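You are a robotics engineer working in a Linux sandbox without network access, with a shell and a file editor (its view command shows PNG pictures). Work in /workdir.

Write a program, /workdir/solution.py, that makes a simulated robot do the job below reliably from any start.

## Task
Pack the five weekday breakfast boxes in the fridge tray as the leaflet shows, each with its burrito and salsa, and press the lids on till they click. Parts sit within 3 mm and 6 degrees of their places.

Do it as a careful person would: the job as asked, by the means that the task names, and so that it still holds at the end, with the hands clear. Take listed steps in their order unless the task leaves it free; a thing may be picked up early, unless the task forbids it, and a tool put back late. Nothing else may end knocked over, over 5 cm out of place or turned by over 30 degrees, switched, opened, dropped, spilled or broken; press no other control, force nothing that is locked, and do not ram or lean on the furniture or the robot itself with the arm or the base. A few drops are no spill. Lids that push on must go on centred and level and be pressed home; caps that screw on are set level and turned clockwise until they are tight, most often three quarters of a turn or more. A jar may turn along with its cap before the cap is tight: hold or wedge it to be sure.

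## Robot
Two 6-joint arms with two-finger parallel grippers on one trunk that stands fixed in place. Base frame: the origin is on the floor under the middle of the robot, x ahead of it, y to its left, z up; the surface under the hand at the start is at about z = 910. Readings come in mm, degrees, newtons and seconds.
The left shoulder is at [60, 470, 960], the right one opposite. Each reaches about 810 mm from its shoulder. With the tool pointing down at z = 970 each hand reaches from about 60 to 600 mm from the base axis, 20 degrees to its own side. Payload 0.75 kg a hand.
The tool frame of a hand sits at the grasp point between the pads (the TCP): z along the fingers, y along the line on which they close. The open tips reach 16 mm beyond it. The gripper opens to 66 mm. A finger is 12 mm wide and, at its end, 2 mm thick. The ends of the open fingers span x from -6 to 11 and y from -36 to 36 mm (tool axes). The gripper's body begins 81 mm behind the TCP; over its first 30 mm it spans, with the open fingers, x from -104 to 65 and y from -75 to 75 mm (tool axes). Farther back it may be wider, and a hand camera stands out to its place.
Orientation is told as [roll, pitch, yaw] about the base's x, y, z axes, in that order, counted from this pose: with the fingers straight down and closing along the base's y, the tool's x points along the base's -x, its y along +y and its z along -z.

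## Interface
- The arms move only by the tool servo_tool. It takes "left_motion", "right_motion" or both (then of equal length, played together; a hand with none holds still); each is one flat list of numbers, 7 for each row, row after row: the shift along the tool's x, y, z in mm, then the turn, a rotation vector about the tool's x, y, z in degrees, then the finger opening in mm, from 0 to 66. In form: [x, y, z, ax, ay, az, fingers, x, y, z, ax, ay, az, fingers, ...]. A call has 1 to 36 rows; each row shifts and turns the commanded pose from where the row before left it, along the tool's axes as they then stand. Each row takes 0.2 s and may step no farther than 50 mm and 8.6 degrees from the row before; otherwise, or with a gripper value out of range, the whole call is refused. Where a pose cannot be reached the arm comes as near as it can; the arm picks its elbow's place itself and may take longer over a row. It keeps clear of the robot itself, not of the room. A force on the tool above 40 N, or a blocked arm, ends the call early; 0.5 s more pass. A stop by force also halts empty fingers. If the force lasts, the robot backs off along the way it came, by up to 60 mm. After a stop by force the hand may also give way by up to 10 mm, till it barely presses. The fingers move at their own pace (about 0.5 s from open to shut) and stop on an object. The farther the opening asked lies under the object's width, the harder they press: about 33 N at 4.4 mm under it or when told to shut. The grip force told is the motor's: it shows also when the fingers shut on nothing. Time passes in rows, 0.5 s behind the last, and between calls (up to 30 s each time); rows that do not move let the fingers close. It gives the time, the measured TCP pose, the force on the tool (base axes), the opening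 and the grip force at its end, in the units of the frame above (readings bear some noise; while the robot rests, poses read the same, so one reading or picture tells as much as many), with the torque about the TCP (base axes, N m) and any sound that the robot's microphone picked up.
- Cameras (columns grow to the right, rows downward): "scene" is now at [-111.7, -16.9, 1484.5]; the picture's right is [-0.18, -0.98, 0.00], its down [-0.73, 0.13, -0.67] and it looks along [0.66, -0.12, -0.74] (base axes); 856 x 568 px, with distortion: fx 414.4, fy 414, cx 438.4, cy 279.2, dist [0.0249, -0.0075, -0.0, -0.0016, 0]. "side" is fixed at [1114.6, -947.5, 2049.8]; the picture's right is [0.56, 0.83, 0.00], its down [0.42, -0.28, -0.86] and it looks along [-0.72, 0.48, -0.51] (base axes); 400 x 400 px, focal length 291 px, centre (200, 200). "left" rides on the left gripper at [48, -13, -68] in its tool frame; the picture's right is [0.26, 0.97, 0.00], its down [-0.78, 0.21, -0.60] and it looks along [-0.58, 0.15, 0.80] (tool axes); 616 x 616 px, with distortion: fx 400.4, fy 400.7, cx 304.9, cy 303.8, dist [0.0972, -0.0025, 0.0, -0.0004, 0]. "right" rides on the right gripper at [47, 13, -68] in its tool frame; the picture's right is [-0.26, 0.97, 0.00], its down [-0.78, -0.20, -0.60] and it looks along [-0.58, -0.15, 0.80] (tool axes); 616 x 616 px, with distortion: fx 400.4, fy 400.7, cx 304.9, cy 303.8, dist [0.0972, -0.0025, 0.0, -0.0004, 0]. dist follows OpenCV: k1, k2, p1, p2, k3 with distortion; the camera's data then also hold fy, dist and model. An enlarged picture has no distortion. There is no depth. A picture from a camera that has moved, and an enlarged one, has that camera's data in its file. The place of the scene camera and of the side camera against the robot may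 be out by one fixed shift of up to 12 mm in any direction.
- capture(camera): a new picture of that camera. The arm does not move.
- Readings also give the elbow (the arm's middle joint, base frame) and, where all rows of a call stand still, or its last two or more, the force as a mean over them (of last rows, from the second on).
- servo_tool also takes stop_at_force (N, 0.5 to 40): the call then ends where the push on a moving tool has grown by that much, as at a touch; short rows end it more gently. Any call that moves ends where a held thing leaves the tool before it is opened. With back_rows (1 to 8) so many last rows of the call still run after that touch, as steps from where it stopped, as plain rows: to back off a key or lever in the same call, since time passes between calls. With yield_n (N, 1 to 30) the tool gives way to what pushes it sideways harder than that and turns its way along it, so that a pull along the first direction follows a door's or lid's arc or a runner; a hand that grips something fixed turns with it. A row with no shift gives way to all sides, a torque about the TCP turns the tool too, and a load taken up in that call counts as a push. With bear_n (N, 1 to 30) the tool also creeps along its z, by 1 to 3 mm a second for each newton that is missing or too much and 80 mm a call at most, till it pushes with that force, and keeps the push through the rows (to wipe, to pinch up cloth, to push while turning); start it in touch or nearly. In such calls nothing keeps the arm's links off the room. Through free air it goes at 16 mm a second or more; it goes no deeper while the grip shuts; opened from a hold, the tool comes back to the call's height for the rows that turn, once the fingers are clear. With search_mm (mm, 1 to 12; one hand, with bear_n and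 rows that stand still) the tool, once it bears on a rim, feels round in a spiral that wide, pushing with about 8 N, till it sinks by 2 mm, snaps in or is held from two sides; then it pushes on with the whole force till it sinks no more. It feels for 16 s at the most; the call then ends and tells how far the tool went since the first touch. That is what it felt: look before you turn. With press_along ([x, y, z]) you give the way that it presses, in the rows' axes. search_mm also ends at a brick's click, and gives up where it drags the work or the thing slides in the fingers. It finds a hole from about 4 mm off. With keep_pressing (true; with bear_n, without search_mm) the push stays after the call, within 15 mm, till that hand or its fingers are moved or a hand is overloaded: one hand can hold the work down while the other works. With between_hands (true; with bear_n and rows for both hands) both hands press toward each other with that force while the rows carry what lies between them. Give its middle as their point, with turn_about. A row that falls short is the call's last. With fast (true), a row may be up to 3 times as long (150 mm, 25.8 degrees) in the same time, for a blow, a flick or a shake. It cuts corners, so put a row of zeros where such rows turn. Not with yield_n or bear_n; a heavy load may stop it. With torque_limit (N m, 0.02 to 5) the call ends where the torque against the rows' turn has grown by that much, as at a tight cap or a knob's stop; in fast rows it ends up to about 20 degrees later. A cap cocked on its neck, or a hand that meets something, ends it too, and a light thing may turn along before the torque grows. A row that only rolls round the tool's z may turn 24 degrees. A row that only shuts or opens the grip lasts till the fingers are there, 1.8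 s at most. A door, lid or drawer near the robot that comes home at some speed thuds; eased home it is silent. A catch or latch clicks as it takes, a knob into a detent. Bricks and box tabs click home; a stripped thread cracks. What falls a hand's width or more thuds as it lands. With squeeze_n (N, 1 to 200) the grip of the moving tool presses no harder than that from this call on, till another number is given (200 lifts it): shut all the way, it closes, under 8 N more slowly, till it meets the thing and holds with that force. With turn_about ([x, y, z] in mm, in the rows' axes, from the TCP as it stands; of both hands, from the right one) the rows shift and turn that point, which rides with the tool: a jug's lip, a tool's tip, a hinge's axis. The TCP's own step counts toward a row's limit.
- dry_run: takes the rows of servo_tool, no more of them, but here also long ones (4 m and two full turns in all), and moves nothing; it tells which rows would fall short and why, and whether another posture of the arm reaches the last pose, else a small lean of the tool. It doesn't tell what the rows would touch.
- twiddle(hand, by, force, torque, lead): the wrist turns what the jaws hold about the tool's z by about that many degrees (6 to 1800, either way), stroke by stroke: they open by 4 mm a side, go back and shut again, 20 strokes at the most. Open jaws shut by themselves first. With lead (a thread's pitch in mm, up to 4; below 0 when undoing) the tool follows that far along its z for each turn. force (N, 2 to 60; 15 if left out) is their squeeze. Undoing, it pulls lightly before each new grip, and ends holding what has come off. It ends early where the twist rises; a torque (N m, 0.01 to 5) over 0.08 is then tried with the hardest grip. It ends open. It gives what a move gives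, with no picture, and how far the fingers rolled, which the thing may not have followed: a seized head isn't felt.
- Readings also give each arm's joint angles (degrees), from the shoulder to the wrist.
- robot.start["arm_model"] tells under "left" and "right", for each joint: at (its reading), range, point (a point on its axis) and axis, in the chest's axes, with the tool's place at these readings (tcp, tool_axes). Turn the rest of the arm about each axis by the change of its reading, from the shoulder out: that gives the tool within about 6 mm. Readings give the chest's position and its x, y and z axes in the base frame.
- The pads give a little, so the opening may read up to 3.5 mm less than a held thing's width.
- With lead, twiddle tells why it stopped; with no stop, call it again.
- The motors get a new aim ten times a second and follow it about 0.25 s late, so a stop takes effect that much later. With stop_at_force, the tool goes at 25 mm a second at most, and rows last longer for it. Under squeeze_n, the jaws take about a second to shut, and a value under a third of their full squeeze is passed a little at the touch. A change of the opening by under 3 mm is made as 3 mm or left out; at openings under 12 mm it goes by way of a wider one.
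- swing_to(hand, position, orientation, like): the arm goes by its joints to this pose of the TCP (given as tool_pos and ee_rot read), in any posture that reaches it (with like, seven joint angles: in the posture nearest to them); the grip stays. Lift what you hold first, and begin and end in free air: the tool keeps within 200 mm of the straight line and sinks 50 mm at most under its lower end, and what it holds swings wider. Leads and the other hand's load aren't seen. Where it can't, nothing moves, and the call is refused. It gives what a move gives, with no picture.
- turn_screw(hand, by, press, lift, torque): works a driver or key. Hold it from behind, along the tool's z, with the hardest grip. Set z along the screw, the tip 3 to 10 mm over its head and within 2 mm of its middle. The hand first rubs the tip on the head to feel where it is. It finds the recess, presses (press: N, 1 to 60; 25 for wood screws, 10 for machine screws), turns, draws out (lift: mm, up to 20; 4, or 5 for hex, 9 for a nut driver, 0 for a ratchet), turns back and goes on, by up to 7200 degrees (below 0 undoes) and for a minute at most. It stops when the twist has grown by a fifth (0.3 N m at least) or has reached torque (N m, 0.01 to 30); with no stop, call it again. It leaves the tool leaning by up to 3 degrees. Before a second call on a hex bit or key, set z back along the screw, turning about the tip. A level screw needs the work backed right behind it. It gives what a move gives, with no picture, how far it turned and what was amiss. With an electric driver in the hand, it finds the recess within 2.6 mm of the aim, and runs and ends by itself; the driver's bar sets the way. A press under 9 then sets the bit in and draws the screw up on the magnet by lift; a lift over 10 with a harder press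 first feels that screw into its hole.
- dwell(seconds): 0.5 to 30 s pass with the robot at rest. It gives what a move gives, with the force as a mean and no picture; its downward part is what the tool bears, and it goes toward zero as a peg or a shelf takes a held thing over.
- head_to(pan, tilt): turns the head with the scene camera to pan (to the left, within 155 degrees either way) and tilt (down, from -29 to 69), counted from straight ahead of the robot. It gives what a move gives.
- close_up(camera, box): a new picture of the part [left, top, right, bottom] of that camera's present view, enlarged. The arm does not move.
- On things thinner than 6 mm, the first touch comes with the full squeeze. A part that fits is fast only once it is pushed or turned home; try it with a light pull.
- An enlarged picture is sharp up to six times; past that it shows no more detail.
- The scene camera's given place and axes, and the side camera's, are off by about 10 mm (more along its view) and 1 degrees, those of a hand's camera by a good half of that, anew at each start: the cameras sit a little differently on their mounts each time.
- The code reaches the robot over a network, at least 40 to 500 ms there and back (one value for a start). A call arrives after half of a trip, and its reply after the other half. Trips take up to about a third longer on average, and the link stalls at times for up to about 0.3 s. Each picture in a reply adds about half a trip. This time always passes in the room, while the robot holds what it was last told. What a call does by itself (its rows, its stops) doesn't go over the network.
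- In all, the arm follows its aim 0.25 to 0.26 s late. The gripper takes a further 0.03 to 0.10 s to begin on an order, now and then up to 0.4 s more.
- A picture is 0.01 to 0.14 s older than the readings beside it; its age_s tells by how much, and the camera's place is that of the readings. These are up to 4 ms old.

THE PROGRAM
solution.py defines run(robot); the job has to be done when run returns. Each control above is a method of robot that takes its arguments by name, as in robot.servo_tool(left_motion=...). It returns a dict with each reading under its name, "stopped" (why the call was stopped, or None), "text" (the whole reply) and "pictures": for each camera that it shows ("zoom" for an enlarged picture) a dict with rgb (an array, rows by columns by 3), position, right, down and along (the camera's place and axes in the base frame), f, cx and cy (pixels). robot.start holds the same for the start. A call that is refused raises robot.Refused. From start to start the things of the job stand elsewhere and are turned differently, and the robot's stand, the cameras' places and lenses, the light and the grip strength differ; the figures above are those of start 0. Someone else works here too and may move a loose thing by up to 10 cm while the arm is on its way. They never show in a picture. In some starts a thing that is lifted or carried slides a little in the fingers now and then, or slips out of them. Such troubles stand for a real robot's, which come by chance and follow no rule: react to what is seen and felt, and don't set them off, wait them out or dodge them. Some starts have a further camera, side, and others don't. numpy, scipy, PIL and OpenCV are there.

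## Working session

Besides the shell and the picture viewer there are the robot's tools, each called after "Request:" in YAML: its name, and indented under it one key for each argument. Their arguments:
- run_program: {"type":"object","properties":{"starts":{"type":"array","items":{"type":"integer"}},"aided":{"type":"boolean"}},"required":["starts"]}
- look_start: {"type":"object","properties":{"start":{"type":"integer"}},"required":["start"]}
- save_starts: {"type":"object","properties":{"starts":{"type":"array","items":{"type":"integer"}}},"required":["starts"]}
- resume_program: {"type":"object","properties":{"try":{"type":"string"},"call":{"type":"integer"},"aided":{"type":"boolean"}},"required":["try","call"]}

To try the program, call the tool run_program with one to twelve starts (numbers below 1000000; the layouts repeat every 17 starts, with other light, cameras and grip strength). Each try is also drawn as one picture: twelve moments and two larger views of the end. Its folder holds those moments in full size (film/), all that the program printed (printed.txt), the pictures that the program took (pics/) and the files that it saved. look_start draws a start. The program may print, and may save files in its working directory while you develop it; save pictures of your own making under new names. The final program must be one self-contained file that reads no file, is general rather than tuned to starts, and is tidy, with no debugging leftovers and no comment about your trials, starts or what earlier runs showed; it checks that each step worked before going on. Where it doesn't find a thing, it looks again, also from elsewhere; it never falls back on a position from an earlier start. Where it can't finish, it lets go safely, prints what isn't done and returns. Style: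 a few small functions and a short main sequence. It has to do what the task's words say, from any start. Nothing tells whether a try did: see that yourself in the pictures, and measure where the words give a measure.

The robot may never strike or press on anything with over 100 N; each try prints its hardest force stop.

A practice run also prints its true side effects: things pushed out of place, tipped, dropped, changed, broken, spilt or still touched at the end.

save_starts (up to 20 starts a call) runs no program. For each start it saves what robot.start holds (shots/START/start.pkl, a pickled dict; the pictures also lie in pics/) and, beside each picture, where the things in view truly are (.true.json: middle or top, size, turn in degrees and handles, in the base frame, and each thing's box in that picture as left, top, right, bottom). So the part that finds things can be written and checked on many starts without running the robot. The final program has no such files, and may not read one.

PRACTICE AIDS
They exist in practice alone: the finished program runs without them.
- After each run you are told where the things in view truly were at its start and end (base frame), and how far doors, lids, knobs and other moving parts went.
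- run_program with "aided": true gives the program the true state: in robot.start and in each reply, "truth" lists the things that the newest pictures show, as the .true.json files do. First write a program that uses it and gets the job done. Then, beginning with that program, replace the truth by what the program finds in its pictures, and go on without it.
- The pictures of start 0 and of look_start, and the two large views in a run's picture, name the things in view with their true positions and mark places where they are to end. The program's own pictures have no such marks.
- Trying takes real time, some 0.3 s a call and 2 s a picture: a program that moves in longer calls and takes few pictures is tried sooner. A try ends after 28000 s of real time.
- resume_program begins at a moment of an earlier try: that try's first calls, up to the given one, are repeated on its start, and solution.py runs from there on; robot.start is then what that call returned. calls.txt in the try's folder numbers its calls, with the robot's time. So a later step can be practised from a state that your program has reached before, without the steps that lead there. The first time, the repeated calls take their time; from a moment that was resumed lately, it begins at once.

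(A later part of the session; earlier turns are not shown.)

```bash
cd /workdir; for r in 80 74 83 70; do echo == $r; grep -B22 -E "TROUBLE.*(lid does not|lid has slipped|did not click)" runs/034_start$r/log.txt | grep -E "PICK|PLACE|load|look|stroke|TROUBLE|REJECT|snap|result" | cut -c1-130; done
```

```text
== 80
  look 511 l t=1223 clid:0.97/69
   stroke 513 0 1.0 n 1 [-0.6  0.2  0.  -0.6  0.1  0. ] F [-0.8, 0.5, -0.6]
  look 516 l t=1233 
   load 516 0.89/45 held [ 0. -0.  0. -0. -0.  0.] op 54.3
PLACE 516 clear lid [553.8 203.3 943. ] 0
  look 519 l t=1249 
   stroke 520 12 -1.0 n 1 [-0.3 -0.4 -0.1 -0.3 -0.4  0.1] F [1.0, -1.6, -0.4]
   stroke 522 -0.5 4.4 n 2 [ 0.7 -0.3 -0.3  0.7 -0.4  0.3] F [-2.7, 1.2, 2.4]
   stroke 523 12 -3.0 n 1 [ 0.1 -0.5 -0.2  0.1 -0.2  0.2] F [2.4, -1.1, 0.9]
   stroke 525 -0.5 4.0 n 2 [ 2.  -0.6 -0.6  2.  -0.9  0.6] F [2.0, -0.5, 7.2]
   stroke 526 12 -3.5 n 1 [ 1.4 -0.9 -0.5  1.4 -1.1  0.5] F [1.7, -1.5, -0.7]
TROUBLE in place the clear lid does not go down
PICK 660 clear lid (339,-398,911,86) R-30/35
  look 662 r t=1655 clid:1.00/61
   stroke 665 0 0.1 n 1 [-0.2 -0.5  0.  -0.2 -0.3 -0.1] F [-0.3, 0.0, -1.8]
  look 668 r t=1669 
   load 668 1.00/41 held [ 0. -0. -0.  0.  0. -0.] op 54.3
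PLACE 668 clear lid [554.7 -52.9 942.9] 0
  look 670 r t=1676 
   stroke 671 12 -0.5 n 1 [-0.6 -1.1 -0.1 -0.6 -0.3  0.1] F [-1.1, -0.9, -1.2]
   stroke 674 -0.5 4.5 n 2 [ 0.4  0.2 -0.5  0.4 -0.2  0.5] F [-1.5, -1.5, 0.9]
   stroke 675 12 -4.1 n 1 [ 0.   0.8 -0.6  0.   0.2  0.6] F [5.6, 7.2, 1.6]
   stroke 680 -0.5 4.4 n 2 [ 1.9  0.3 -0.6  1.9  0.7  0.6] F [-1.2, 0.4, 4.7]
   stroke 681 12 -7.2 n 1 [ 0.9  0.1 -0.3  0.9  0.8  0.3] F [4.4, 5.0, 1.3]
TROUBLE in place the clear lid does not go down
== 74
   stroke 688 0 -0.3 n 3 [ 0.1 -1.2 -0.   0.  -1.3  0.4] F [5.3, -1.4, 0.8]
  look 691 r t=1635 
   load 691 1.00/43 held [ 0. -0.  0.  0.  0. -0.] op 54.7
PLACE 691 clear lid [ 557.6 -252.4  943.1] 0
  look 694 r t=1652 
   stroke 696 12 -1.7 n 1 [-0.2 -1.1  0.2 -0.2 -0.2 -0.2] F [0.9, 0.7, -0.2]
   stroke 699 -0.5 5.8 n 2 [ 2.6  1.   1.1  2.6  0.4 -1.1] F [-2.7, -1.5, 3.2]
   stroke 700 12 -6.1 n 1 [ 1.6 -0.1  1.   1.6  0.1 -1. ] F [2.9, 1.5, -1.0]
   stroke 704 -0.5 5.7 n 2 [ 2.1  0.9  0.6  2.1  0.4 -0.6] F [0.9, 1.1, 7.6]
   stroke 705 12 -6.1 n 1 [ 0.6  0.6  0.7  0.6  0.3 -0.7] F [3.2, 2.5, 1.8]
TROUBLE in place the clear lid does not go down
== 83
PICK 568 clear lid (619,-403,910,90) R-30/35
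  look 570 r t=1352 clid:1.00/67 clid:1.00/21
   stroke 575 0 0.0 n 2 [ 0.8 -0.6  0.   0.8 -0.8  0.2] F [-4.6, 1.4, -1.2]
  look 578 r t=1366 
   load 578 0.93/42 held [-0.  0.  0.  0. -0.  0.] op 54.6
PLACE 578 clear lid [310.   0. 910.] 90
  look 580 r t=1374 
   load 580 1.00/44 held [-0.  0.  0.  0. -0.  0.] op 54.0
   stroke 584 12 2.6 n 1 [ 0.2 -0.4  0.1  0.2 -0.4 -0.1] F [0.2, -1.5, -1.8]
  look 585 r t=1382 
   load 585 1.00/44 held [-0.  0.  0.  0. -0.  0.] op 54.0
   stroke 587 -0.5 4.8 n 2 [-0.2 -0.   0.1 -0.2 -0.  -0.1] F [1.3, 1.6, 1.6]
   stroke 588 12 2.1 n 1 [-0.2 -0.6 -0.2 -0.3 -0.6  0.2] F [0.1, -1.0, 0.1]
   stroke 590 -0.5 4.9 n 2 [ 0.8  1.   0.3  0.6  1.  -0.3] F [-2.4, -1.5, 2.6]
   stroke 591 12 -4.3 n 1 [ 1.4  0.7  0.1  0.6  0.7 -0.1] F [1.2, 1.6, 0.3]
TROUBLE in place the clear lid does not go down
== 70
   load 494 1.00/36 held [0.  0.1 0.1 0.1 0.  0. ] op 41.2
   stroke 496 -0.5 2.2 n 2 [ 1.   0.3  0.2  1.1  0.4 -0.2] F [0.7, -0.4, 1.5]
   stroke 497 12 -2.8 n 1 [ 1.6  0.4  0.1  1.7  0.4 -0.1] F [3.2, 1.7, 0.6]
   stroke 500 -0.5 2.1 n 2 [ 0.1  0.5  0.1  0.2  0.6 -0.1] F [-1.4, -0.7, 2.5]
  look 504 r t=1132 gtra:1.00/100 gbox:1.00/21 bbox:1.00/74 rcup:1.00/48
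   result [-0.2  0.5  0.7 -0.  -0.3 -0.2]
PICK 505 clear lid (534,-411,910,90) R-30/28
  look 508 r t=1147 clid:1.00/60
   stroke 511 0 0.0 n 1 [ 0.7  0.2  0.   0.7  0.4 -0.3] F [4.0, 1.8, -1.0]
  look 514 r t=1158 
   load 514 0.37/43 held [0. 0. 0. 0. 0. 0.] op 54.8
TROUBLE in pick the clear lid has slipped
   stroke 652 12 2.7 n 1 [ 1.3 -0.8  0.   1.2 -0.9 -0. ] F [0.7, 0.2, -0.6]
   stroke 654 1 2.2 n 1 [-1.  -0.4  0.  -1.1 -0.5 -0.4] F [-2.4, -2.0, -1.5]
   stroke 656 12 0.5 n 1 [-0.2  0.5  0.  -0.3  0.4 -0.4] F [3.1, 2.8, 0.5]
   stroke 657 1 2.4 n 1 [ 0.2  0.5  0.   0.1  0.4 -0.4] F [-1.9, -0.1, -2.1]
   stroke 659 12 0.9 n 1 [-0.8  0.7  0.  -0.8  0.7 -0.4] F [-0.4, -0.6, -1.0]
   stroke 660 1 2.9 n 1 [-1.5  0.4  0.  -1.5  0.5 -0.5] F [-2.8, -2.4, 0.2]
   stroke 662 12 2.0 n 1 [-0.3  1.1  0.  -0.4  1.1 -0.5] F [1.3, 1.3, -0.9]
   stroke 670 0 1.6 n 2 [ 0.5  0.6  0.   0.6  0.6 -0.1] F [-0.6, -0.1, -0.6]
TROUBLE in shut a lid did not click
```

```bash
cd /workdir; grep -B48 -A22 "did not click" runs/034_start70/log.txt | head -72 | cut -c1-150
```

```text
ADVANCE 624
REVIEW 625 2
  look 627 r t=1420 gtra:1.00/88 ybox:1.00/81
   ACCEPT yellow box 2 [0.8 0.  0.6 0.1] [0.8 0.  0.6 0.1]
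   ACCEPT red burrito 2 [0.4 1.4 0.3 0. ] [-0.4  1.4 -0.4 -0.1]
   ACCEPT green cup 2 [0.4 0.2 0.5 0.3] [-0.4  0.3  0.2  0.2]
PICK 627 clear lid (448,-483,910,89) R-30/35
  look 630 r t=1435 clid:1.00/64
   settle 631 0.5 n 1 d=444
   settle 632 0.4 n 0 d=444
   stroke 633 0 0.3 n 1 [-0.6 -0.   0.  -0.6 -0.2 -0.1] F [-3.0, 1.1, -1.2]
   fingers 634 0 -> 54.5 13.9 1.4s
  look 636 r t=1446 
   load 636 0.86/44 held [ 0. -0.  0. -0.  0. -0.] op 54.5
PLACE 636 clear lid [559.8 -88.  942.7] 1
  look 639 r t=1461 
   settle 640 0.5 n 1 d=538
   stroke 641 12 -0.7 n 1 [-0.8 -0.7 -0.1 -0.8 -0.1  0.1] F [-1.8, -1.7, -2.3]
   settle 643 0.9 n 2 d=538
   ~ 644 cup[501, -85, 940][0, 1, 0]
   stroke 645 -0.5 1.1 n 2 [-1.2 -0.1 -0.1 -1.2  0.2  0.1] F [0.7, 0.8, 0.5]
   fingers 646 62.1 -> 62.0 0.1 1.2s
   result [-1.2  0.1  0.  -0.4  0.1 -0.1]
SHUT 648 2 clicks 0
PRESS 648 (559,-88,943,1)
   settle 651 1.2 n 0 d=541
   stroke 652 12 2.7 n 1 [ 1.3 -0.8  0.   1.2 -0.9 -0. ] F [0.7, 0.2, -0.6]
   settle 653 1.4 n 1 d=541
   touch Rp0/35 None [558.6 -87.9 973.5]
   stroke 654 1 2.2 n 1 [-1.  -0.4  0.  -1.1 -0.5 -0.4] F [-2.4, -2.0, -1.5]
   ~ 655 box[558, -85, 932][1, 0, 0]
   bear 655 20 tip [558.3 -87.8 977. ] by [0.7 0.6 0.3] [4.3, 2.5, 1.1]
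   stroke 656 12 0.5 n 1 [-0.2  0.5  0.  -0.3  0.4 -0.4] F [3.1, 2.8, 0.5]
   stroke 657 1 2.4 n 1 [ 0.2  0.5  0.   0.1  0.4 -0.4] F [-1.9, -0.1, -2.1]
   ~ 658 box[557, -85, 932][-1, 0, 0]
   bear 658 28 tip [558.6 -87.5 976.9] by [-0.1 -0.   0. ] [-1.5, -1.2, 1.1]
   ~ 659 box[558, -85, 932][1, 0, 0]
   stroke 659 12 0.9 n 1 [-0.8  0.7  0.  -0.8  0.7 -0.4] F [-0.4, -0.6, -1.0]
   ~ 660 box[557, -85, 932][-1, 0, 0]
   stroke 660 1 2.9 n 1 [-1.5  0.4  0.  -1.5  0.5 -0.5] F [-2.8, -2.4, 0.2]
   ~ 661 box[558, -85, 932][1, 0, 0] bur[582, -83, 941][0, 1, 0]
   bear 661 32 tip [557.7 -87.4 976.9] by [ 0.6  0.1 -0.5] [4.5, 3.1, 0.0]
   stroke 662 12 2.0 n 1 [-0.3  1.1  0.  -0.4  1.1 -0.5] F [1.3, 1.3, -0.9]
   settle 666 0.9 n 0 d=542
   settle 668 0.5 n 1 d=542
   stroke 670 0 1.6 n 2 [ 0.5  0.6  0.   0.6  0.6 -0.1] F [-0.6, -0.1, -0.6]
   fingers 671 0 -> 56.8 13.0 1.4s
   ~ 672 bur[582, -84, 941][0, -1, 0]
TROUBLE in shut a lid did not click
PRINT 672 Trying again: a lid did not click
RECOVER 672 
   dwell 673
   settle 675 1.7 n 0 d=444
   stroke 677 1 5.6 n 2 [ 0.3  1.2  1.7  0.2  1.3 -1.7] F [-5.5, 1.8, 5.4]
   fingers 678 62.8 -> 62.7 0.0 1.2s
INSPECT 680 [ 447.5 -521.3]
  look 682 r t=1576 gtra:1.00/20 clid:1.00/96 +clear lid(448,-483,909,89)
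ADVANCE 682
REVIEW 683 2
  look 686 r t=1592 gtra:1.00/85 ybox:1.00/81
   ACCEPT yellow box 2 [0.9 0.1 0.7 0. ] [0.9 0.1 0.7 0. ]
   ACCEPT red burrito 2 [0.3 1.6 0.1 0. ] [-0.5  1.5 -0.7 -0. ]
   ACCEPT green cup 2 [0.7 0.4 0.5 0.3] [-0.2  0.3  0.1  0.3]
PICK 686 clear lid (448,-483,909,89) R-30/28
  look 688 r t=1599 clid:0.98/61
   settle 689 0.3 n 1 d=439
   settle 690 0.8 n 0 d=439
   stroke 691 0 0.5 n 1 [ 0.6  0.2  0.   0.6  0.2 -0.1] F [1.8, 0.1, 0.3]
   fingers 692 0 -> 54.5 13.9 1.5s
  look 694 r t=1610 
   load 694 1.00/42 held [ 0. -0. -0. -0. -0.  0.] op 54.5
PLACE 694 clear lid [559.8 -87.9 942.9] 1
```

```bash
cd /workdir; for r in 81 69; do echo == $r; grep -B24 -E "TROUBLE.*(box does not)" runs/034_start$r/log.txt | grep -E "PICK|PLACE|load|settle|stroke|TROUBLE|REJECT|snap|result|~" | cut -c1-130; done
```

```text
== 81
   settle 274 0.9 n 0 d=547
   settle 276 0.9 n 1 d=547
   stroke 278 0 -0.7 n 2 [ 0.1 -0.1 -0.  -0.  -0.2  0.1] F [-1.1, -0.6, -2.3]
   load 281 None held [ 0.  0.  0.  0.  0. -0.] op 1.8
PLACE 281 yellow box [440. 440. 910.] 30
   load 285 None held [ 0.  0.  0.  0.  0. -0.] op 2.0
   settle 286 0.4 n 1 d=443
   stroke 287 12 -0.7 n 1 [-0.6  0.2 -0.1 -0.7  0.5  0.1] F [1.2, 0.5, -0.1]
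   load 288 None held [ 0.  0.  0.  0.  0. -0.] op 2.0
   ~ 289 box[440, 436, 933][1, -1, 0]
   ~ 290 box[440, 436, 934][0, 0, 1]
   settle 290 0.4 n 2 d=443
   ~ 292 box[440, 435, 926][1, 0, 0]
   stroke 292 -0.5 3.9 n 2 [ 0.8 -1.5 -0.9  1.2 -2.2  0.9] F [-2.0, 1.0, 5.7]
   stroke 293 12 -1.7 n 1 [-0.1 -0.7 -0.3 -0.2 -0.5  0.3] F [2.4, 1.6, 0.4]
   settle 293 0.7 n 0 d=443
   ~ 295 box[440, 435, 926][1, 0, 0]
   stroke 295 -0.5 4.0 n 2 [ 0.9 -1.1 -1.5  1.7 -2.3  1.5] F [-5.1, -0.9, 6.9]
   stroke 296 12 -3.8 n 1 [ 0.5  0.4 -0.4  0.6  0.3  0.4] F [-1.1, 0.0, 0.2]
TROUBLE in place the yellow box does not go down
   stroke 314 0 0.9 n 1 [ 0.3 -0.6  0.   0.1 -0.7  0.2] F [-2.6, 0.6, -2.2]
   ~ 315 box[727, 412, 926][0, 1, 0]
   load 317 None held [ 0. -0.  0.  0.  0.  0.] op 1.8
PLACE 317 yellow box [440. 440. 910.] 30
   load 321 None held [ 0. -0.  0.  0.  0.  0.] op 1.8
   settle 323 0.3 n 2 d=435
   stroke 324 12 -1.4 n 1 [ 0.4 -0.3  0.1  0.7 -0.8 -0.1] F [5.0, 1.1, -0.5]
   load 325 None held [ 0. -0.  0.  0.  0.  0.] op 1.8
   ~ 326 box[439, 437, 930][-1, 0, 0]
   settle 326 0.4 n 1 d=435
   ~ 328 box[441, 435, 926][1, -1, 0]
   stroke 328 -0.5 6.0 n 2 [ 1.4 -0.6 -0.8  2.5 -2.5  0.8] F [-2.5, -1.6, 5.8]
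   stroke 329 12 -1.1 n 1 [ 1.1 -0.4  0.   1.7 -1.5 -0. ] F [2.0, 0.8, 0.4]
   ~ 330 box[438, 436, 929][-3, 0, -1]
   ~ 331 box[439, 437, 929][1, 1, 0]
   settle 331 0.7 n 2 d=435
   ~ 333 box[442, 435, 927][2, 0, 1]
   stroke 333 -0.5 6.0 n 2 [ 2.8 -0.7 -1.2  3.8 -2.4  1.2] F [-0.5, 0.7, 9.8]
   ~ 334 box[442, 436, 928][0, 1, 1]
   stroke 334 12 -4.3 n 1 [ 2.1 -0.1 -0.5  2.8 -1.2  0.5] F [2.7, 1.0, -0.7]
TROUBLE in place the yellow box does not go down
== 69
   settle 146 1.5 n 1 d=550
   settle 148 0.6 n 1 d=550
   stroke 149 0 -0.3 n 1 [-0.4  0.6 -0.  -0.3  0.6 -0. ] F [-5.5, 0.9, -1.6]
   ~ 150 box[706, 445, 926][1, 0, 0]
   load 152 0.98/41 held [ 1.3 -0.4  1.5  0.5 -2.6 -0.3] op 1.9
PLACE 152 orange box [551.3 113.4 915.9] 0
   load 155 0.95/41 held [ 0.   0.2 -0.1 -0.2 -0.   0.1] op 1.9
   settle 156 0.8 n 1 d=533
   stroke 157 12 0.1 n 1 [ 0.4  0.9  0.1  0.4  1.  -0.1] F [-0.4, -0.3, -0.9]
   load 158 0.89/38 held [ 0.1  1.9  2.9  1.   0.3 -0.2] op 1.9
   settle 159 0.6 n 1 d=530
   stroke 161 -0.5 4.5 n 2 [ 0.3  0.9 -0.3  0.3  0.4  0.3] F [-0.9, 1.4, 3.4]
   stroke 162 12 -3.6 n 1 [ 0.6  1.6 -0.3  0.6  0.8  0.3] F [0.8, -1.0, -1.9]
   ~ 163 box[554, 111, 938][-1, -1, 1]
   settle 163 0.7 n 1 d=530
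   ~ 165 box[555, 111, 932][1, 0, 0]
   stroke 165 -0.5 3.9 n 2 [ 1.  -0.5 -0.3  1.  -0.3  0.3] F [-0.8, 1.6, 5.2]
   ~ 166 box[556, 111, 932][1, 0, 0]
   stroke 166 12 -8.8 n 1 [ 1.5  0.3 -0.1  1.5  0.2  0.1] F [8.0, -2.6, 1.8]
TROUBLE in place the orange box does not go down
   settle 169 1.9 n 0 d=550
   ~ 170 box[705, 443, 926][-1, -2, 0]
   ~ 171 box[706, 443, 926][1, 0, 0]
   stroke 171 1 5.5 n 2 [ 0.7 -1.4  0.3  1.2 -1.3 -0.3] F [0.6, 0.0, 4.7]
PICK 177 yellow box (770,306,910,3) Lp-56/41
   settle 180 0.7 n 1 d=544
   settle 181 0.4 n 0 d=544
   stroke 182 0 0.5 n 1 [-0.   0.9  0.  -0.   0.9  0.2] F [4.8, -0.9, 0.3]
   ~ 183 box[775, 305, 927][1, 1, 1]
   load 185 1.00/43 held [0.2 2.4 1.4 0.2 0.1 0.4] op 1.8
PLACE 185 yellow box [551.7  27.4 915.9] 0
   load 188 1.00/46 held [-2.5  0.  -5.1  0.2  4.6 -0.2] op 1.8
   settle 190 0.5 n 2 d=505
   stroke 191 12 -0.9 n 1 [ 0.1  0.9 -0.5  0.1  0.9  0.5] F [-0.3, -0.9, -2.1]
   load 192 1.00/46 held [-0.1  0.1 -0.3  0.1  0.1 -0. ] op 1.8
TROUBLE in place the yellow box does not go down
```

```bash
cd /workdir && ls && wc -l p/*.py && cat build.sh
```

```text
build.sh
exp
p
pics
runs
shots
solution.py
src
start0
v
  127 p/a_kin.py
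   85 p/b_model.py
  143 p/c_view.py
  165 p/d_world.py
  200 p/e_find.py
  260 p/f_plan.py
  252 p/g_move.py
   76 p/h_look.py
  383 p/i_job.py
 1691 total
#!/bin/bash
cd /workdir; cat p/[a-y]_*.py exp/dev.py "$@" > solution.py
```

```bash
cd /workdir && cat p/a_kin.py p/b_model.py p/c_view.py
```

```text
"""Packs five breakfast boxes into the fridge tray: boxes, burritos, salsas, then the lids.

The hand cameras find every part and, in the same filter, calibrate the arms. A planner picks
grasps and hand-over places within reach, and every move is checked in a picture afterwards.
Lengths are in mm and angles in degrees. A part's frame lies in the middle of its underside,
with x along its length (in a box: toward the burrito's compartment) and z up.
"""
from contextlib import suppress
from functools import cache
from itertools import product

import cv2
import numpy as np
from scipy.spatial.transform import Rotation

# The leaflet, Monday to Friday.
DAYS = ['MON', 'TUE', 'WED', 'THU', 'FRI']
LEAFLET = {'box': ['red', 'orange', 'yellow', 'green', 'blue'],
           'burrito': ['red', 'green', 'red', 'green', 'red'],
           'cup': ['red', 'red', 'green', 'green', 'red'],
           'lid': ['clear'] * 5}

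TABLE = 910.0
SIDE = {'left': 1, 'right': -1}
inv = np.linalg.inv
norm = np.linalg.norm


# ---------------------------------------------------------------- poses and kinematics

def turn(axis, angle):
    """Rotation matrices about axis 0, 1 or 2, for one angle or an array of them."""
    c, s = np.cos(np.radians(angle)), np.sin(np.radians(angle))
    R = np.zeros(np.shape(angle) + (3, 3))
    i, j = (axis + 1) % 3, (axis + 2) % 3
    R[..., axis, axis], R[..., i, i], R[..., j, j], R[..., j, i], R[..., i, j] = 1, c, c, s, -s
    return R


def pose(position, R=np.eye(3)):
    T = np.zeros(np.broadcast_shapes(np.shape(position)[:-1], R.shape[:-2]) + (4, 4))
    T[..., :3, :3], T[..., :3, 3], T[..., 3, 3] = R, position, 1
    return T


def twist(v):
    return pose(v[:3], cv2.Rodrigues(np.radians(v[3:]))[0])


def untwist(T):
    return np.r_[T[:3, 3], Rotation.from_matrix(T[:3, :3]).as_rotvec(degrees=True)]


def apply(T, points):
    return points @ np.swapaxes(T[..., :3, :3], -1, -2) + T[..., None, :3, 3]


def raised(T, height):
    return pose([0, 0, height]) @ T


def heading(T):
    return np.degrees(np.arctan2(T[1, 0], T[0, 0]))


def wrap(angle, period=360):
    return (angle + period / 2) % period - period / 2


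DOWN = np.diag([-1.0, 1.0, -1.0])
FLANGE = turn(1, -90) @ DOWN
UPPER_ARM, FOREARM, HAND = np.array([60.0, 0, 300]), 300.0, 199.7


def shoulder(hand):
    return np.array([60.0, 470 * SIDE[hand], 960])


def chain(hand, q):
    """The tool's pose at joint angles q, with the joints' axes and points on them."""
    s = SIDE[hand]
    links = [(2, -s, 0, np.zeros(3)), (1, 1, 0, UPPER_ARM), (1, 1, -90, [FOREARM, 0, 0]),
             (0, -s, 0, np.zeros(3)), (1, 1, 0, np.zeros(3)), (0, -s, 0, [HAND, 0, 0])]
    R, p, axes, points = np.eye(3), shoulder(hand), [], []
    for angle, (axis, sense, zero, link) in zip(q, links):
        axes.append(sense * R[:, axis])
        points.append(p)
        R = R @ turn(axis, sense * angle + zero)
        p = p + R @ link
    return pose(p, R @ FLANGE), np.array(axes), np.array(points)


def forward(hand, q):
    return chain(hand, q)[0]


def wrist(hand, T):
    return T[..., :3, 3] - HAND * T[..., :3, 2] - shoulder(hand)


def inverse(hand, T):
    """Joint angles (elbow up) for one pose or many; out of reach, the arm is stretched."""
    s, w, upper = SIDE[hand], wrist(hand, T), norm(UPPER_ARM)
    d = np.minimum(norm(w, axis=-1), upper + FOREARM - 0.01)
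    azimuth = np.degrees(np.arctan2(w[..., 1], w[..., 0]))
    rise = np.degrees(np.arctan2(w[..., 2], np.hypot(w[..., 0], w[..., 1])))
    a = np.degrees(np.arccos((upper ** 2 + d ** 2 - FOREARM ** 2) / (2 * upper * d)))
    b = np.degrees(np.arccos((FOREARM ** 2 + d ** 2 - upper ** 2) / (2 * FOREARM * d)))
    lift = np.degrees(np.arctan2(UPPER_ARM[2], UPPER_ARM[0])) - rise - a
    M = np.swapaxes(turn(2, azimuth) @ turn(1, b - rise), -1, -2) @ T[..., :3, :3] @ FLANGE.T
    angles = np.degrees([-s * np.arctan2(M[..., 1, 0], -M[..., 2, 0]), np.arccos(M[..., 0, 0].clip(-1, 1)),
                         -s * np.arctan2(M[..., 0, 1], M[..., 0, 2])])
    return np.stack([-s * azimuth, lift, b - rise + 90 - lift, *angles], -1)


def attitude(yaw, tilt, roll=0):
    """A tool pointing down, its camera toward yaw, and its tip tilted that way too."""
    return turn(2, yaw) @ turn(0, roll) @ turn(1, -np.asarray(tilt)) @ np.diag([1.0, -1, -1])


def joints(reply, hand):
    """The joint readings, averaged with those that the tool's reading implies."""
    q = np.delete(reply[hand + '_joint angles'], 2)
    R = Rotation.from_euler('xyz', reply[hand + '_ee_rot'], degrees=True).as_matrix() @ DOWN
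    return q + wrap(inverse(hand, pose(reply[hand + '_tool_pos'], R)) - q).clip(-0.1, 0.1) / 2


# ---------------------------------------------------------------- the parts and their edges

# Weights of red, green and blue that make a part stand out from its surroundings.
HUES = {'red': (1, -.5, -.5), 'orange': (1, -.1, -.9), 'yellow': (.55, .45, -1), 'green': (-.7, 1.4, -.7),
        'blue': (-.8, -.2, 1), 'clear': (-4, 0, 4), 'bright': (1, 1, 1), 'dark': (-.3, -.3, -.3)}
# Half length, half width and height.
SIZE = {'tray': (103.5, 215, 15), 'box': (83, 29, 32), 'burrito': (51, 20.6, 42.3), 'cup': (21.3, 21.3, 40),
        'lid': (86.5, 32.5, 28)}
# Outlines: a core's half length and width, and how far the wall stands out from it at each height.
OUTLINE = {'box': ((77, 23), [(3.1, 0), (5.95, 31)]),
           'cup': ((0, 0), [(21.2, 35), (21.3, 39.8)]),
           'lid': ((77, 23), [(8.5, 0), (9.55, 9), (5.45, 26.9)])}
PITCH, LABELS, DIVIDER, BAND = 86.0, (-99.5, -78.4), -31.0, 16.7


def line(start, end, inward, hue, count):
    """Edge samples: rows of point, direction, the side where the hue is stronger, and the hue."""
    start, end = np.array(start, float), np.array(end, float)
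    points = start + (np.arange(count)[:, None] + .5) / count * (end - start)
    return np.hstack([points, np.tile([*(end - start), *inward, *HUES[hue]], (count, 1))])


def finger_edges(opening):
    edges = []
    for s in (1, -1):
        a, b, c, d, e = [(x, s * (opening / 2 + y), z) for x, y, z in [
            (7.4, -.17, 16.2), (-2.3, -.17, 16.2), (7.4, 2.3, 16.2), (13.8, 15.5, -15), (-22.5, 5.5, -40)]]
        edges += [line(a, b, (0, s, 0), 'dark', 6), line(c, d, (-1, 0, 0), 'dark', 16),
                  line(b, e, (0, s, 0), 'dark', 20)]
    return np.vstack(edges)


def tray_edges(eye):
    edges = [line((101.9, -212, 15), (101.9, 212, 15), (-1, 0, 0), 'dark', 40)]
    edges += [line((-100, s * 214.8, 15), (100, s * 214.8, 15), (0, -s, 0), 'dark', 20)
              for s in (1, -1) if s * eye[1] < 214]
    for day, hue in enumerate(LEAFLET['box']):
        y = (2 - day) * PITCH
        edges.append(line((93.6, y - 28, 15), (93.6, y + 28, 15), (1, 0, 0), 'bright', 8))
        for s, x in zip((1, -1), LABELS):
            edges += [line((x, y - 27, 15.5), (x, y + 27, 15.5), (s, 0, 0), hue, 12),
                      line((-97, y + s * 29.07, 15.5), (-81, y + s * 29.07, 15.5), (0, -s, 0), hue, 6),
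                      line((-71, y + s * 31, 15), (89, y + s * 31, 15), (0, s, 0), 'bright', 16)]
    return np.vstack(edges)


def outline_edges(kind, hue, eye):
    """The silhouette of a box, cup or lid, as seen from the point eye of its own frame."""
    (length, width), profile = OUTLINE[kind]
    if length:
        sides = [(x, s * width, 0, s) for s in (1, -1) for x in np.linspace(-length, length, 32)]
        ends = [(s * length, y, s, 0) for s in (1, -1) for y in np.linspace(-width, width, 16)]
        core, out = np.hsplit(np.array(sides + ends), 2)
    else:
        out = turn(2, np.arange(0, 360, 7.5))[:, :2, 0]
        core = 0 * out
    offset, height = np.array(profile).T
    spread = (((core - eye[:2]) * out).sum(1)[:, None] + offset) / np.maximum(eye[2] - height, 1)
    ring, zero = spread.argmax(1), 0 * out[:, 0]
    return np.c_[core + offset[ring, None] * out, height[ring], out[:, 1], -out[:, 0], zero, -out, zero,
                 np.tile(HUES[hue], (len(out), 1))]


def burrito_edges(hue, eye):
    """The outline of the tape round a burrito, whose section is a well-rounded square."""
    a = np.radians(np.arange(-178, 180, 4))
    radius = (abs(np.sin(a)) ** 2.73 + abs(np.cos(a)) ** 2.73) ** (-1 / 2.73)
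    y, z = 20.6 * radius * np.sin(a), 21.2 + 21.1 * radius * np.cos(a)
    spread = (y - eye[1]) / np.maximum(eye[2] - z, 1)
    first, last = spread.argmin(), spread.argmax()
    sides = [line((-15, y[i], z[i]), (15, y[i], z[i]), (0, -y[i], 21 - z[i]), hue, 14) for i in (first, last)]
    return np.vstack(sides + [[s * BAND, y[i], z[i], 0, y[i + 1] - y[i - 1], z[i + 1] - z[i - 1], -s, 0, 0, *HUES[hue]]
                              for s in (1, -1) for i in range(first + 4, last - 3, 2)])


def part_edges(kind, hue, eye):
    if kind == 'tray':
        return tray_edges(eye)
    if kind == 'burrito':
        return burrito_edges(hue, eye)
    divider = [line((DIVIDER + s * 1.55, -22, 27.7), (DIVIDER + s * 1.55, 22, 27.7), (-s, 0, 0), 'bright', 10)
               for s in (1, -1) if kind == 'box' and s * (eye[0] - DIVIDER) < 10]
    return np.vstack([outline_edges(kind, hue, eye)] + divider)


# ---------------------------------------------------------------- measuring in a picture

def sample(image, uv, method=cv2.INTER_LINEAR):
    uv = uv.astype(np.float32)
    return cv2.remap(image, uv[..., 0], uv[..., 1], method)


class View:
    """A picture from a hand camera, with the arm's readings beside it."""

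    def __init__(self, lens, reply, hand):
        self.lens, self.hand, self.q, self.opening = lens, hand, joints(reply, hand), reply[hand + '_opening']
        self.rgb = cv2.GaussianBlur(lens['rgb'].astype(np.float32), (0, 0), 0.7)
        self.free = np.pad(np.ones(np.subtract(self.rgb.shape[:2], 12), np.uint8), 6)
        self.slopes = {}

    def project(self, points):
        """Pixels of points in the camera's frame; those beside or behind it land far outside."""
        lens, (k1, k2, p1, p2, k3) = self.lens, self.lens['dist']
        depth = np.maximum(points[..., 2], norm(points[..., :2], axis=-1) / 3 + 1e-6)
        x, y = points[..., 0] / depth, points[..., 1] / depth
        r = np.minimum(x * x + y * y, 1.5)
        radial = 1 + r * (k1 + r * (k2 + r * k3))
        return np.stack([lens['f'] * (x * radial + 2 * p1 * x * y + p2 * (r + 2 * x * x)) + lens['cx'],
                         lens['fy'] * (y * radial + 2 * p2 * x * y + p1 * (r + 2 * y * y)) + lens['cy']], -1)

    def hide(self, mask, points, margin):
        """Clears the convex hull of points in the camera's frame from a mask."""
        hull = cv2.convexHull(self.project(points).round().astype(np.int32))
        cv2.fillConvexPoly(mask, hull, 0)
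        cv2.polylines(mask, [hull], True, 0, 2 * margin + 1)

    def hide_fingers(self, tool):
        blade = [(7.4, -.2, 16.2), (-2.3, -.2, 16.2), (7.4, 2.3, 16.2), (18, 24, -35), (-22.5, 5.5, -40),
                 (-36, 7, -70), (-20, 30, -60)]
        root = [(x, y, z) for x, z in ((15, -27), (18, -60), (-20, -60)) for y in (8, 50)]
        for corners, s in product((blade, root), (1, -1)):
            self.hide(self.free, apply(tool, np.add(corners, [0, self.opening / 2, 0]) * [1, s, 1]), 7)
        self.slopes = {}

    def slope(self, blur):
        """The colour gradients along columns and rows, relative to the brightness."""
        if blur not in self.slopes:
            weight = cv2.GaussianBlur(self.free.astype(np.float32), (0, 0), blur)[..., None] + 1e-6
            smooth = cv2.GaussianBlur(self.rgb * self.free[..., None], (0, 0), blur) / weight
            scale = blur / 8 * self.free[..., None] / (smooth.mean(2, keepdims=True) + 15)
            self.slopes[blur] = [cv2.Sobel(smooth, -1, *order) * scale for order in ((1, 0), (0, 1))]
        return self.slopes[blur]

    def trace(self, edges, T):
        """Where edge samples lie in the picture, their outward normals, and how a twist moves them."""
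        points = edges[:, :3]
        steps = [edges[:, 3:6] / norm(edges[:, 3:6], axis=1)[:, None], edges[:, 6:9]]
        steps += [0 * points + e for e in np.eye(3)] + [np.radians(np.cross(e, points)) for e in np.eye(3)]
        uv = self.project(apply(T, points))
        moves = (self.project(apply(T, points + 0.01 * np.array(steps))) - uv) / 0.01
        normal = moves[0][:, ::-1] * [1, -1] / (norm(moves[0], axis=1)[:, None] + 1e-9)
        normal *= -np.sign((normal * moves[1]).sum(1))[:, None]
        return uv, normal, moves[2:].transpose(1, 2, 0)

    def shows(self, uv):
        column, row = uv.round().clip(0, len(self.free) - 1).astype(int).T
        return self.free[row, column] > 0

    def contrast(self, uv, normal, hues, reach):
        """How much each hue falls off outward, at each pixel within reach along the normals."""
        across = uv[:, None] + np.arange(-reach - 1, reach + 2)[:, None] * normal[:, None]
        along = normal[:, None, ::-1] * [1, -1]
        strip = sum(sample(self.rgb, across + k * along) for k in (-5, -3, -1, 1, 3, 5)) / 6
        level = (strip * hues[:, None]).sum(2)
        return (level[:, :-2] - level[:, 2:]) / (strip.mean((1, 2))[:, None] + 15)

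    def nearest_edges(self, uv, normal, hues, reach):
        """The shift along each normal to the likeliest edge; NaN where there is none."""
        c = self.contrast(uv, normal, hues, reach)
        left, middle, right = c[:, :-2], c[:, 1:-1], c[:, 2:]
        shifts = np.arange(1 - reach, reach)
        merit = middle * ((middle >= left) & (middle > right) & (middle > .05)) * np.exp(-(shifts / reach) ** 2)
        at = np.arange(len(c)), merit.argmax(1)
        fine = (left[at] - right[at]) / np.minimum(left[at] - 2 * middle[at] + right[at], -1e-6) / 2
        shift = shifts[at[1]] + fine.clip(-.5, .5)
        return np.where((merit[at] > 0) & self.shows(uv + shift[:, None] * normal), shift, np.nan)


def search_edges(view, edges, T, spread):
    """The twist, drawn from the covariance spread, that lays the edges best on the picture."""
    uv, normal, motion = view.trace(edges, T)
    near = np.flatnonzero((abs(uv - 308) < 340).all(1))
    near = near[::len(near) // 100 + 1]
    best, root = np.zeros(6), np.linalg.cholesky(spread)
    if len(near) == 0:
        return best
    uv, normal, motion, hues = uv[near], normal[near], motion[near], edges[near, 9:]
    pixels = np.median(norm(motion @ root, axis=(1, 2)))
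    for blur, scale in ((5, 1.4), (3, .45), (2, .15)):
        if pixels * scale < blur / 2:
            continue
        draws = best + scale * np.random.default_rng(0).normal(size=(3000, 6)) @ root.T
        draws[0] = best
        at = uv + np.einsum('nij,dj->dni', motion, draws, optimize=True)
        fall = -sum(np.einsum('dnc,nc->dn', sample(slope, at, cv2.INTER_NEAREST), hues * normal[:, [i]])
                    for i, slope in enumerate(view.slope(blur)))
        score = fall.clip(0, .12).mean(1) - 3e-4 * (np.linalg.solve(root, draws.T) ** 2).sum(0)
        best = draws[score.argmax()]
    return best


class Fit:
    """A pose fitted to a picture: T in the camera's frame, and how well the picture supports it."""

    def __init__(self, view, model, T, spread, grain):
        """model(T) gives the edges seen at a pose, which are soft by grain mm; spread is the covariance about T."""
        prior, stiffness = T, np.pad(inv(spread), (0, 1)) + np.diag([0] * 6 + [4])
        self.T, self.seen, self.match = T @ twist(search_edges(view, model(T), T, spread)), 0, 0
        for reach in (8, 5, 4):
            edges = model(self.T)
            uv, normal, motion = view.trace(edges, self.T)
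            keep = view.shows(uv)
            self.seen = keep.sum()
            if self.seen < 10:
                self.match = 0
                return
            pixels = np.maximum(grain * view.lens['f'] / apply(self.T, edges[keep, :3])[:, 2:], 1)
            shift = view.nearest_edges(uv[keep], normal[keep] * pixels, edges[keep, 9:], reach)
            found, shift = np.isfinite(shift), np.nan_to_num(shift)
            # The last column lets all edges swell or shrink a little, as blur makes them do.
            A = np.c_[np.einsum('ni,nij->nj', normal[keep] / pixels, motion[keep]), np.ones(self.seen)]
            offset, step = np.r_[untwist(inv(prior) @ self.T), 0], np.zeros(7)
            for scale in (reach / 2, reach / 4, reach / 4, reach / 5):
                weight = 2 * found / (1 + ((shift - A @ step) / scale) ** 2) ** 2
                step = np.linalg.solve(A.T * weight @ A + stiffness, A.T * weight @ shift - stiffness @ offset)
            self.T = self.T @ twist(step[:6])
        residual = shift - A @ step
        self.edges, self.good = edges[keep], found & (abs(residual) < 1.5)
        self.match, self.share = self.good.mean(), self.seen / len(edges)
        ends = self.good[abs(self.edges[:, 6]) == 1]
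        if len(ends) >= 8 and ends.mean() < .3:     # long sides alone also fit a part that has slid along them
            self.match = min(self.match, .35)
        H = A.T * weight @ A
        self.information = H[:6, :6] - np.outer(H[:6, 6], H[6, :6]) / (H[6, 6] + 4)
        self.pull = A[:, :6].T * weight @ residual
```

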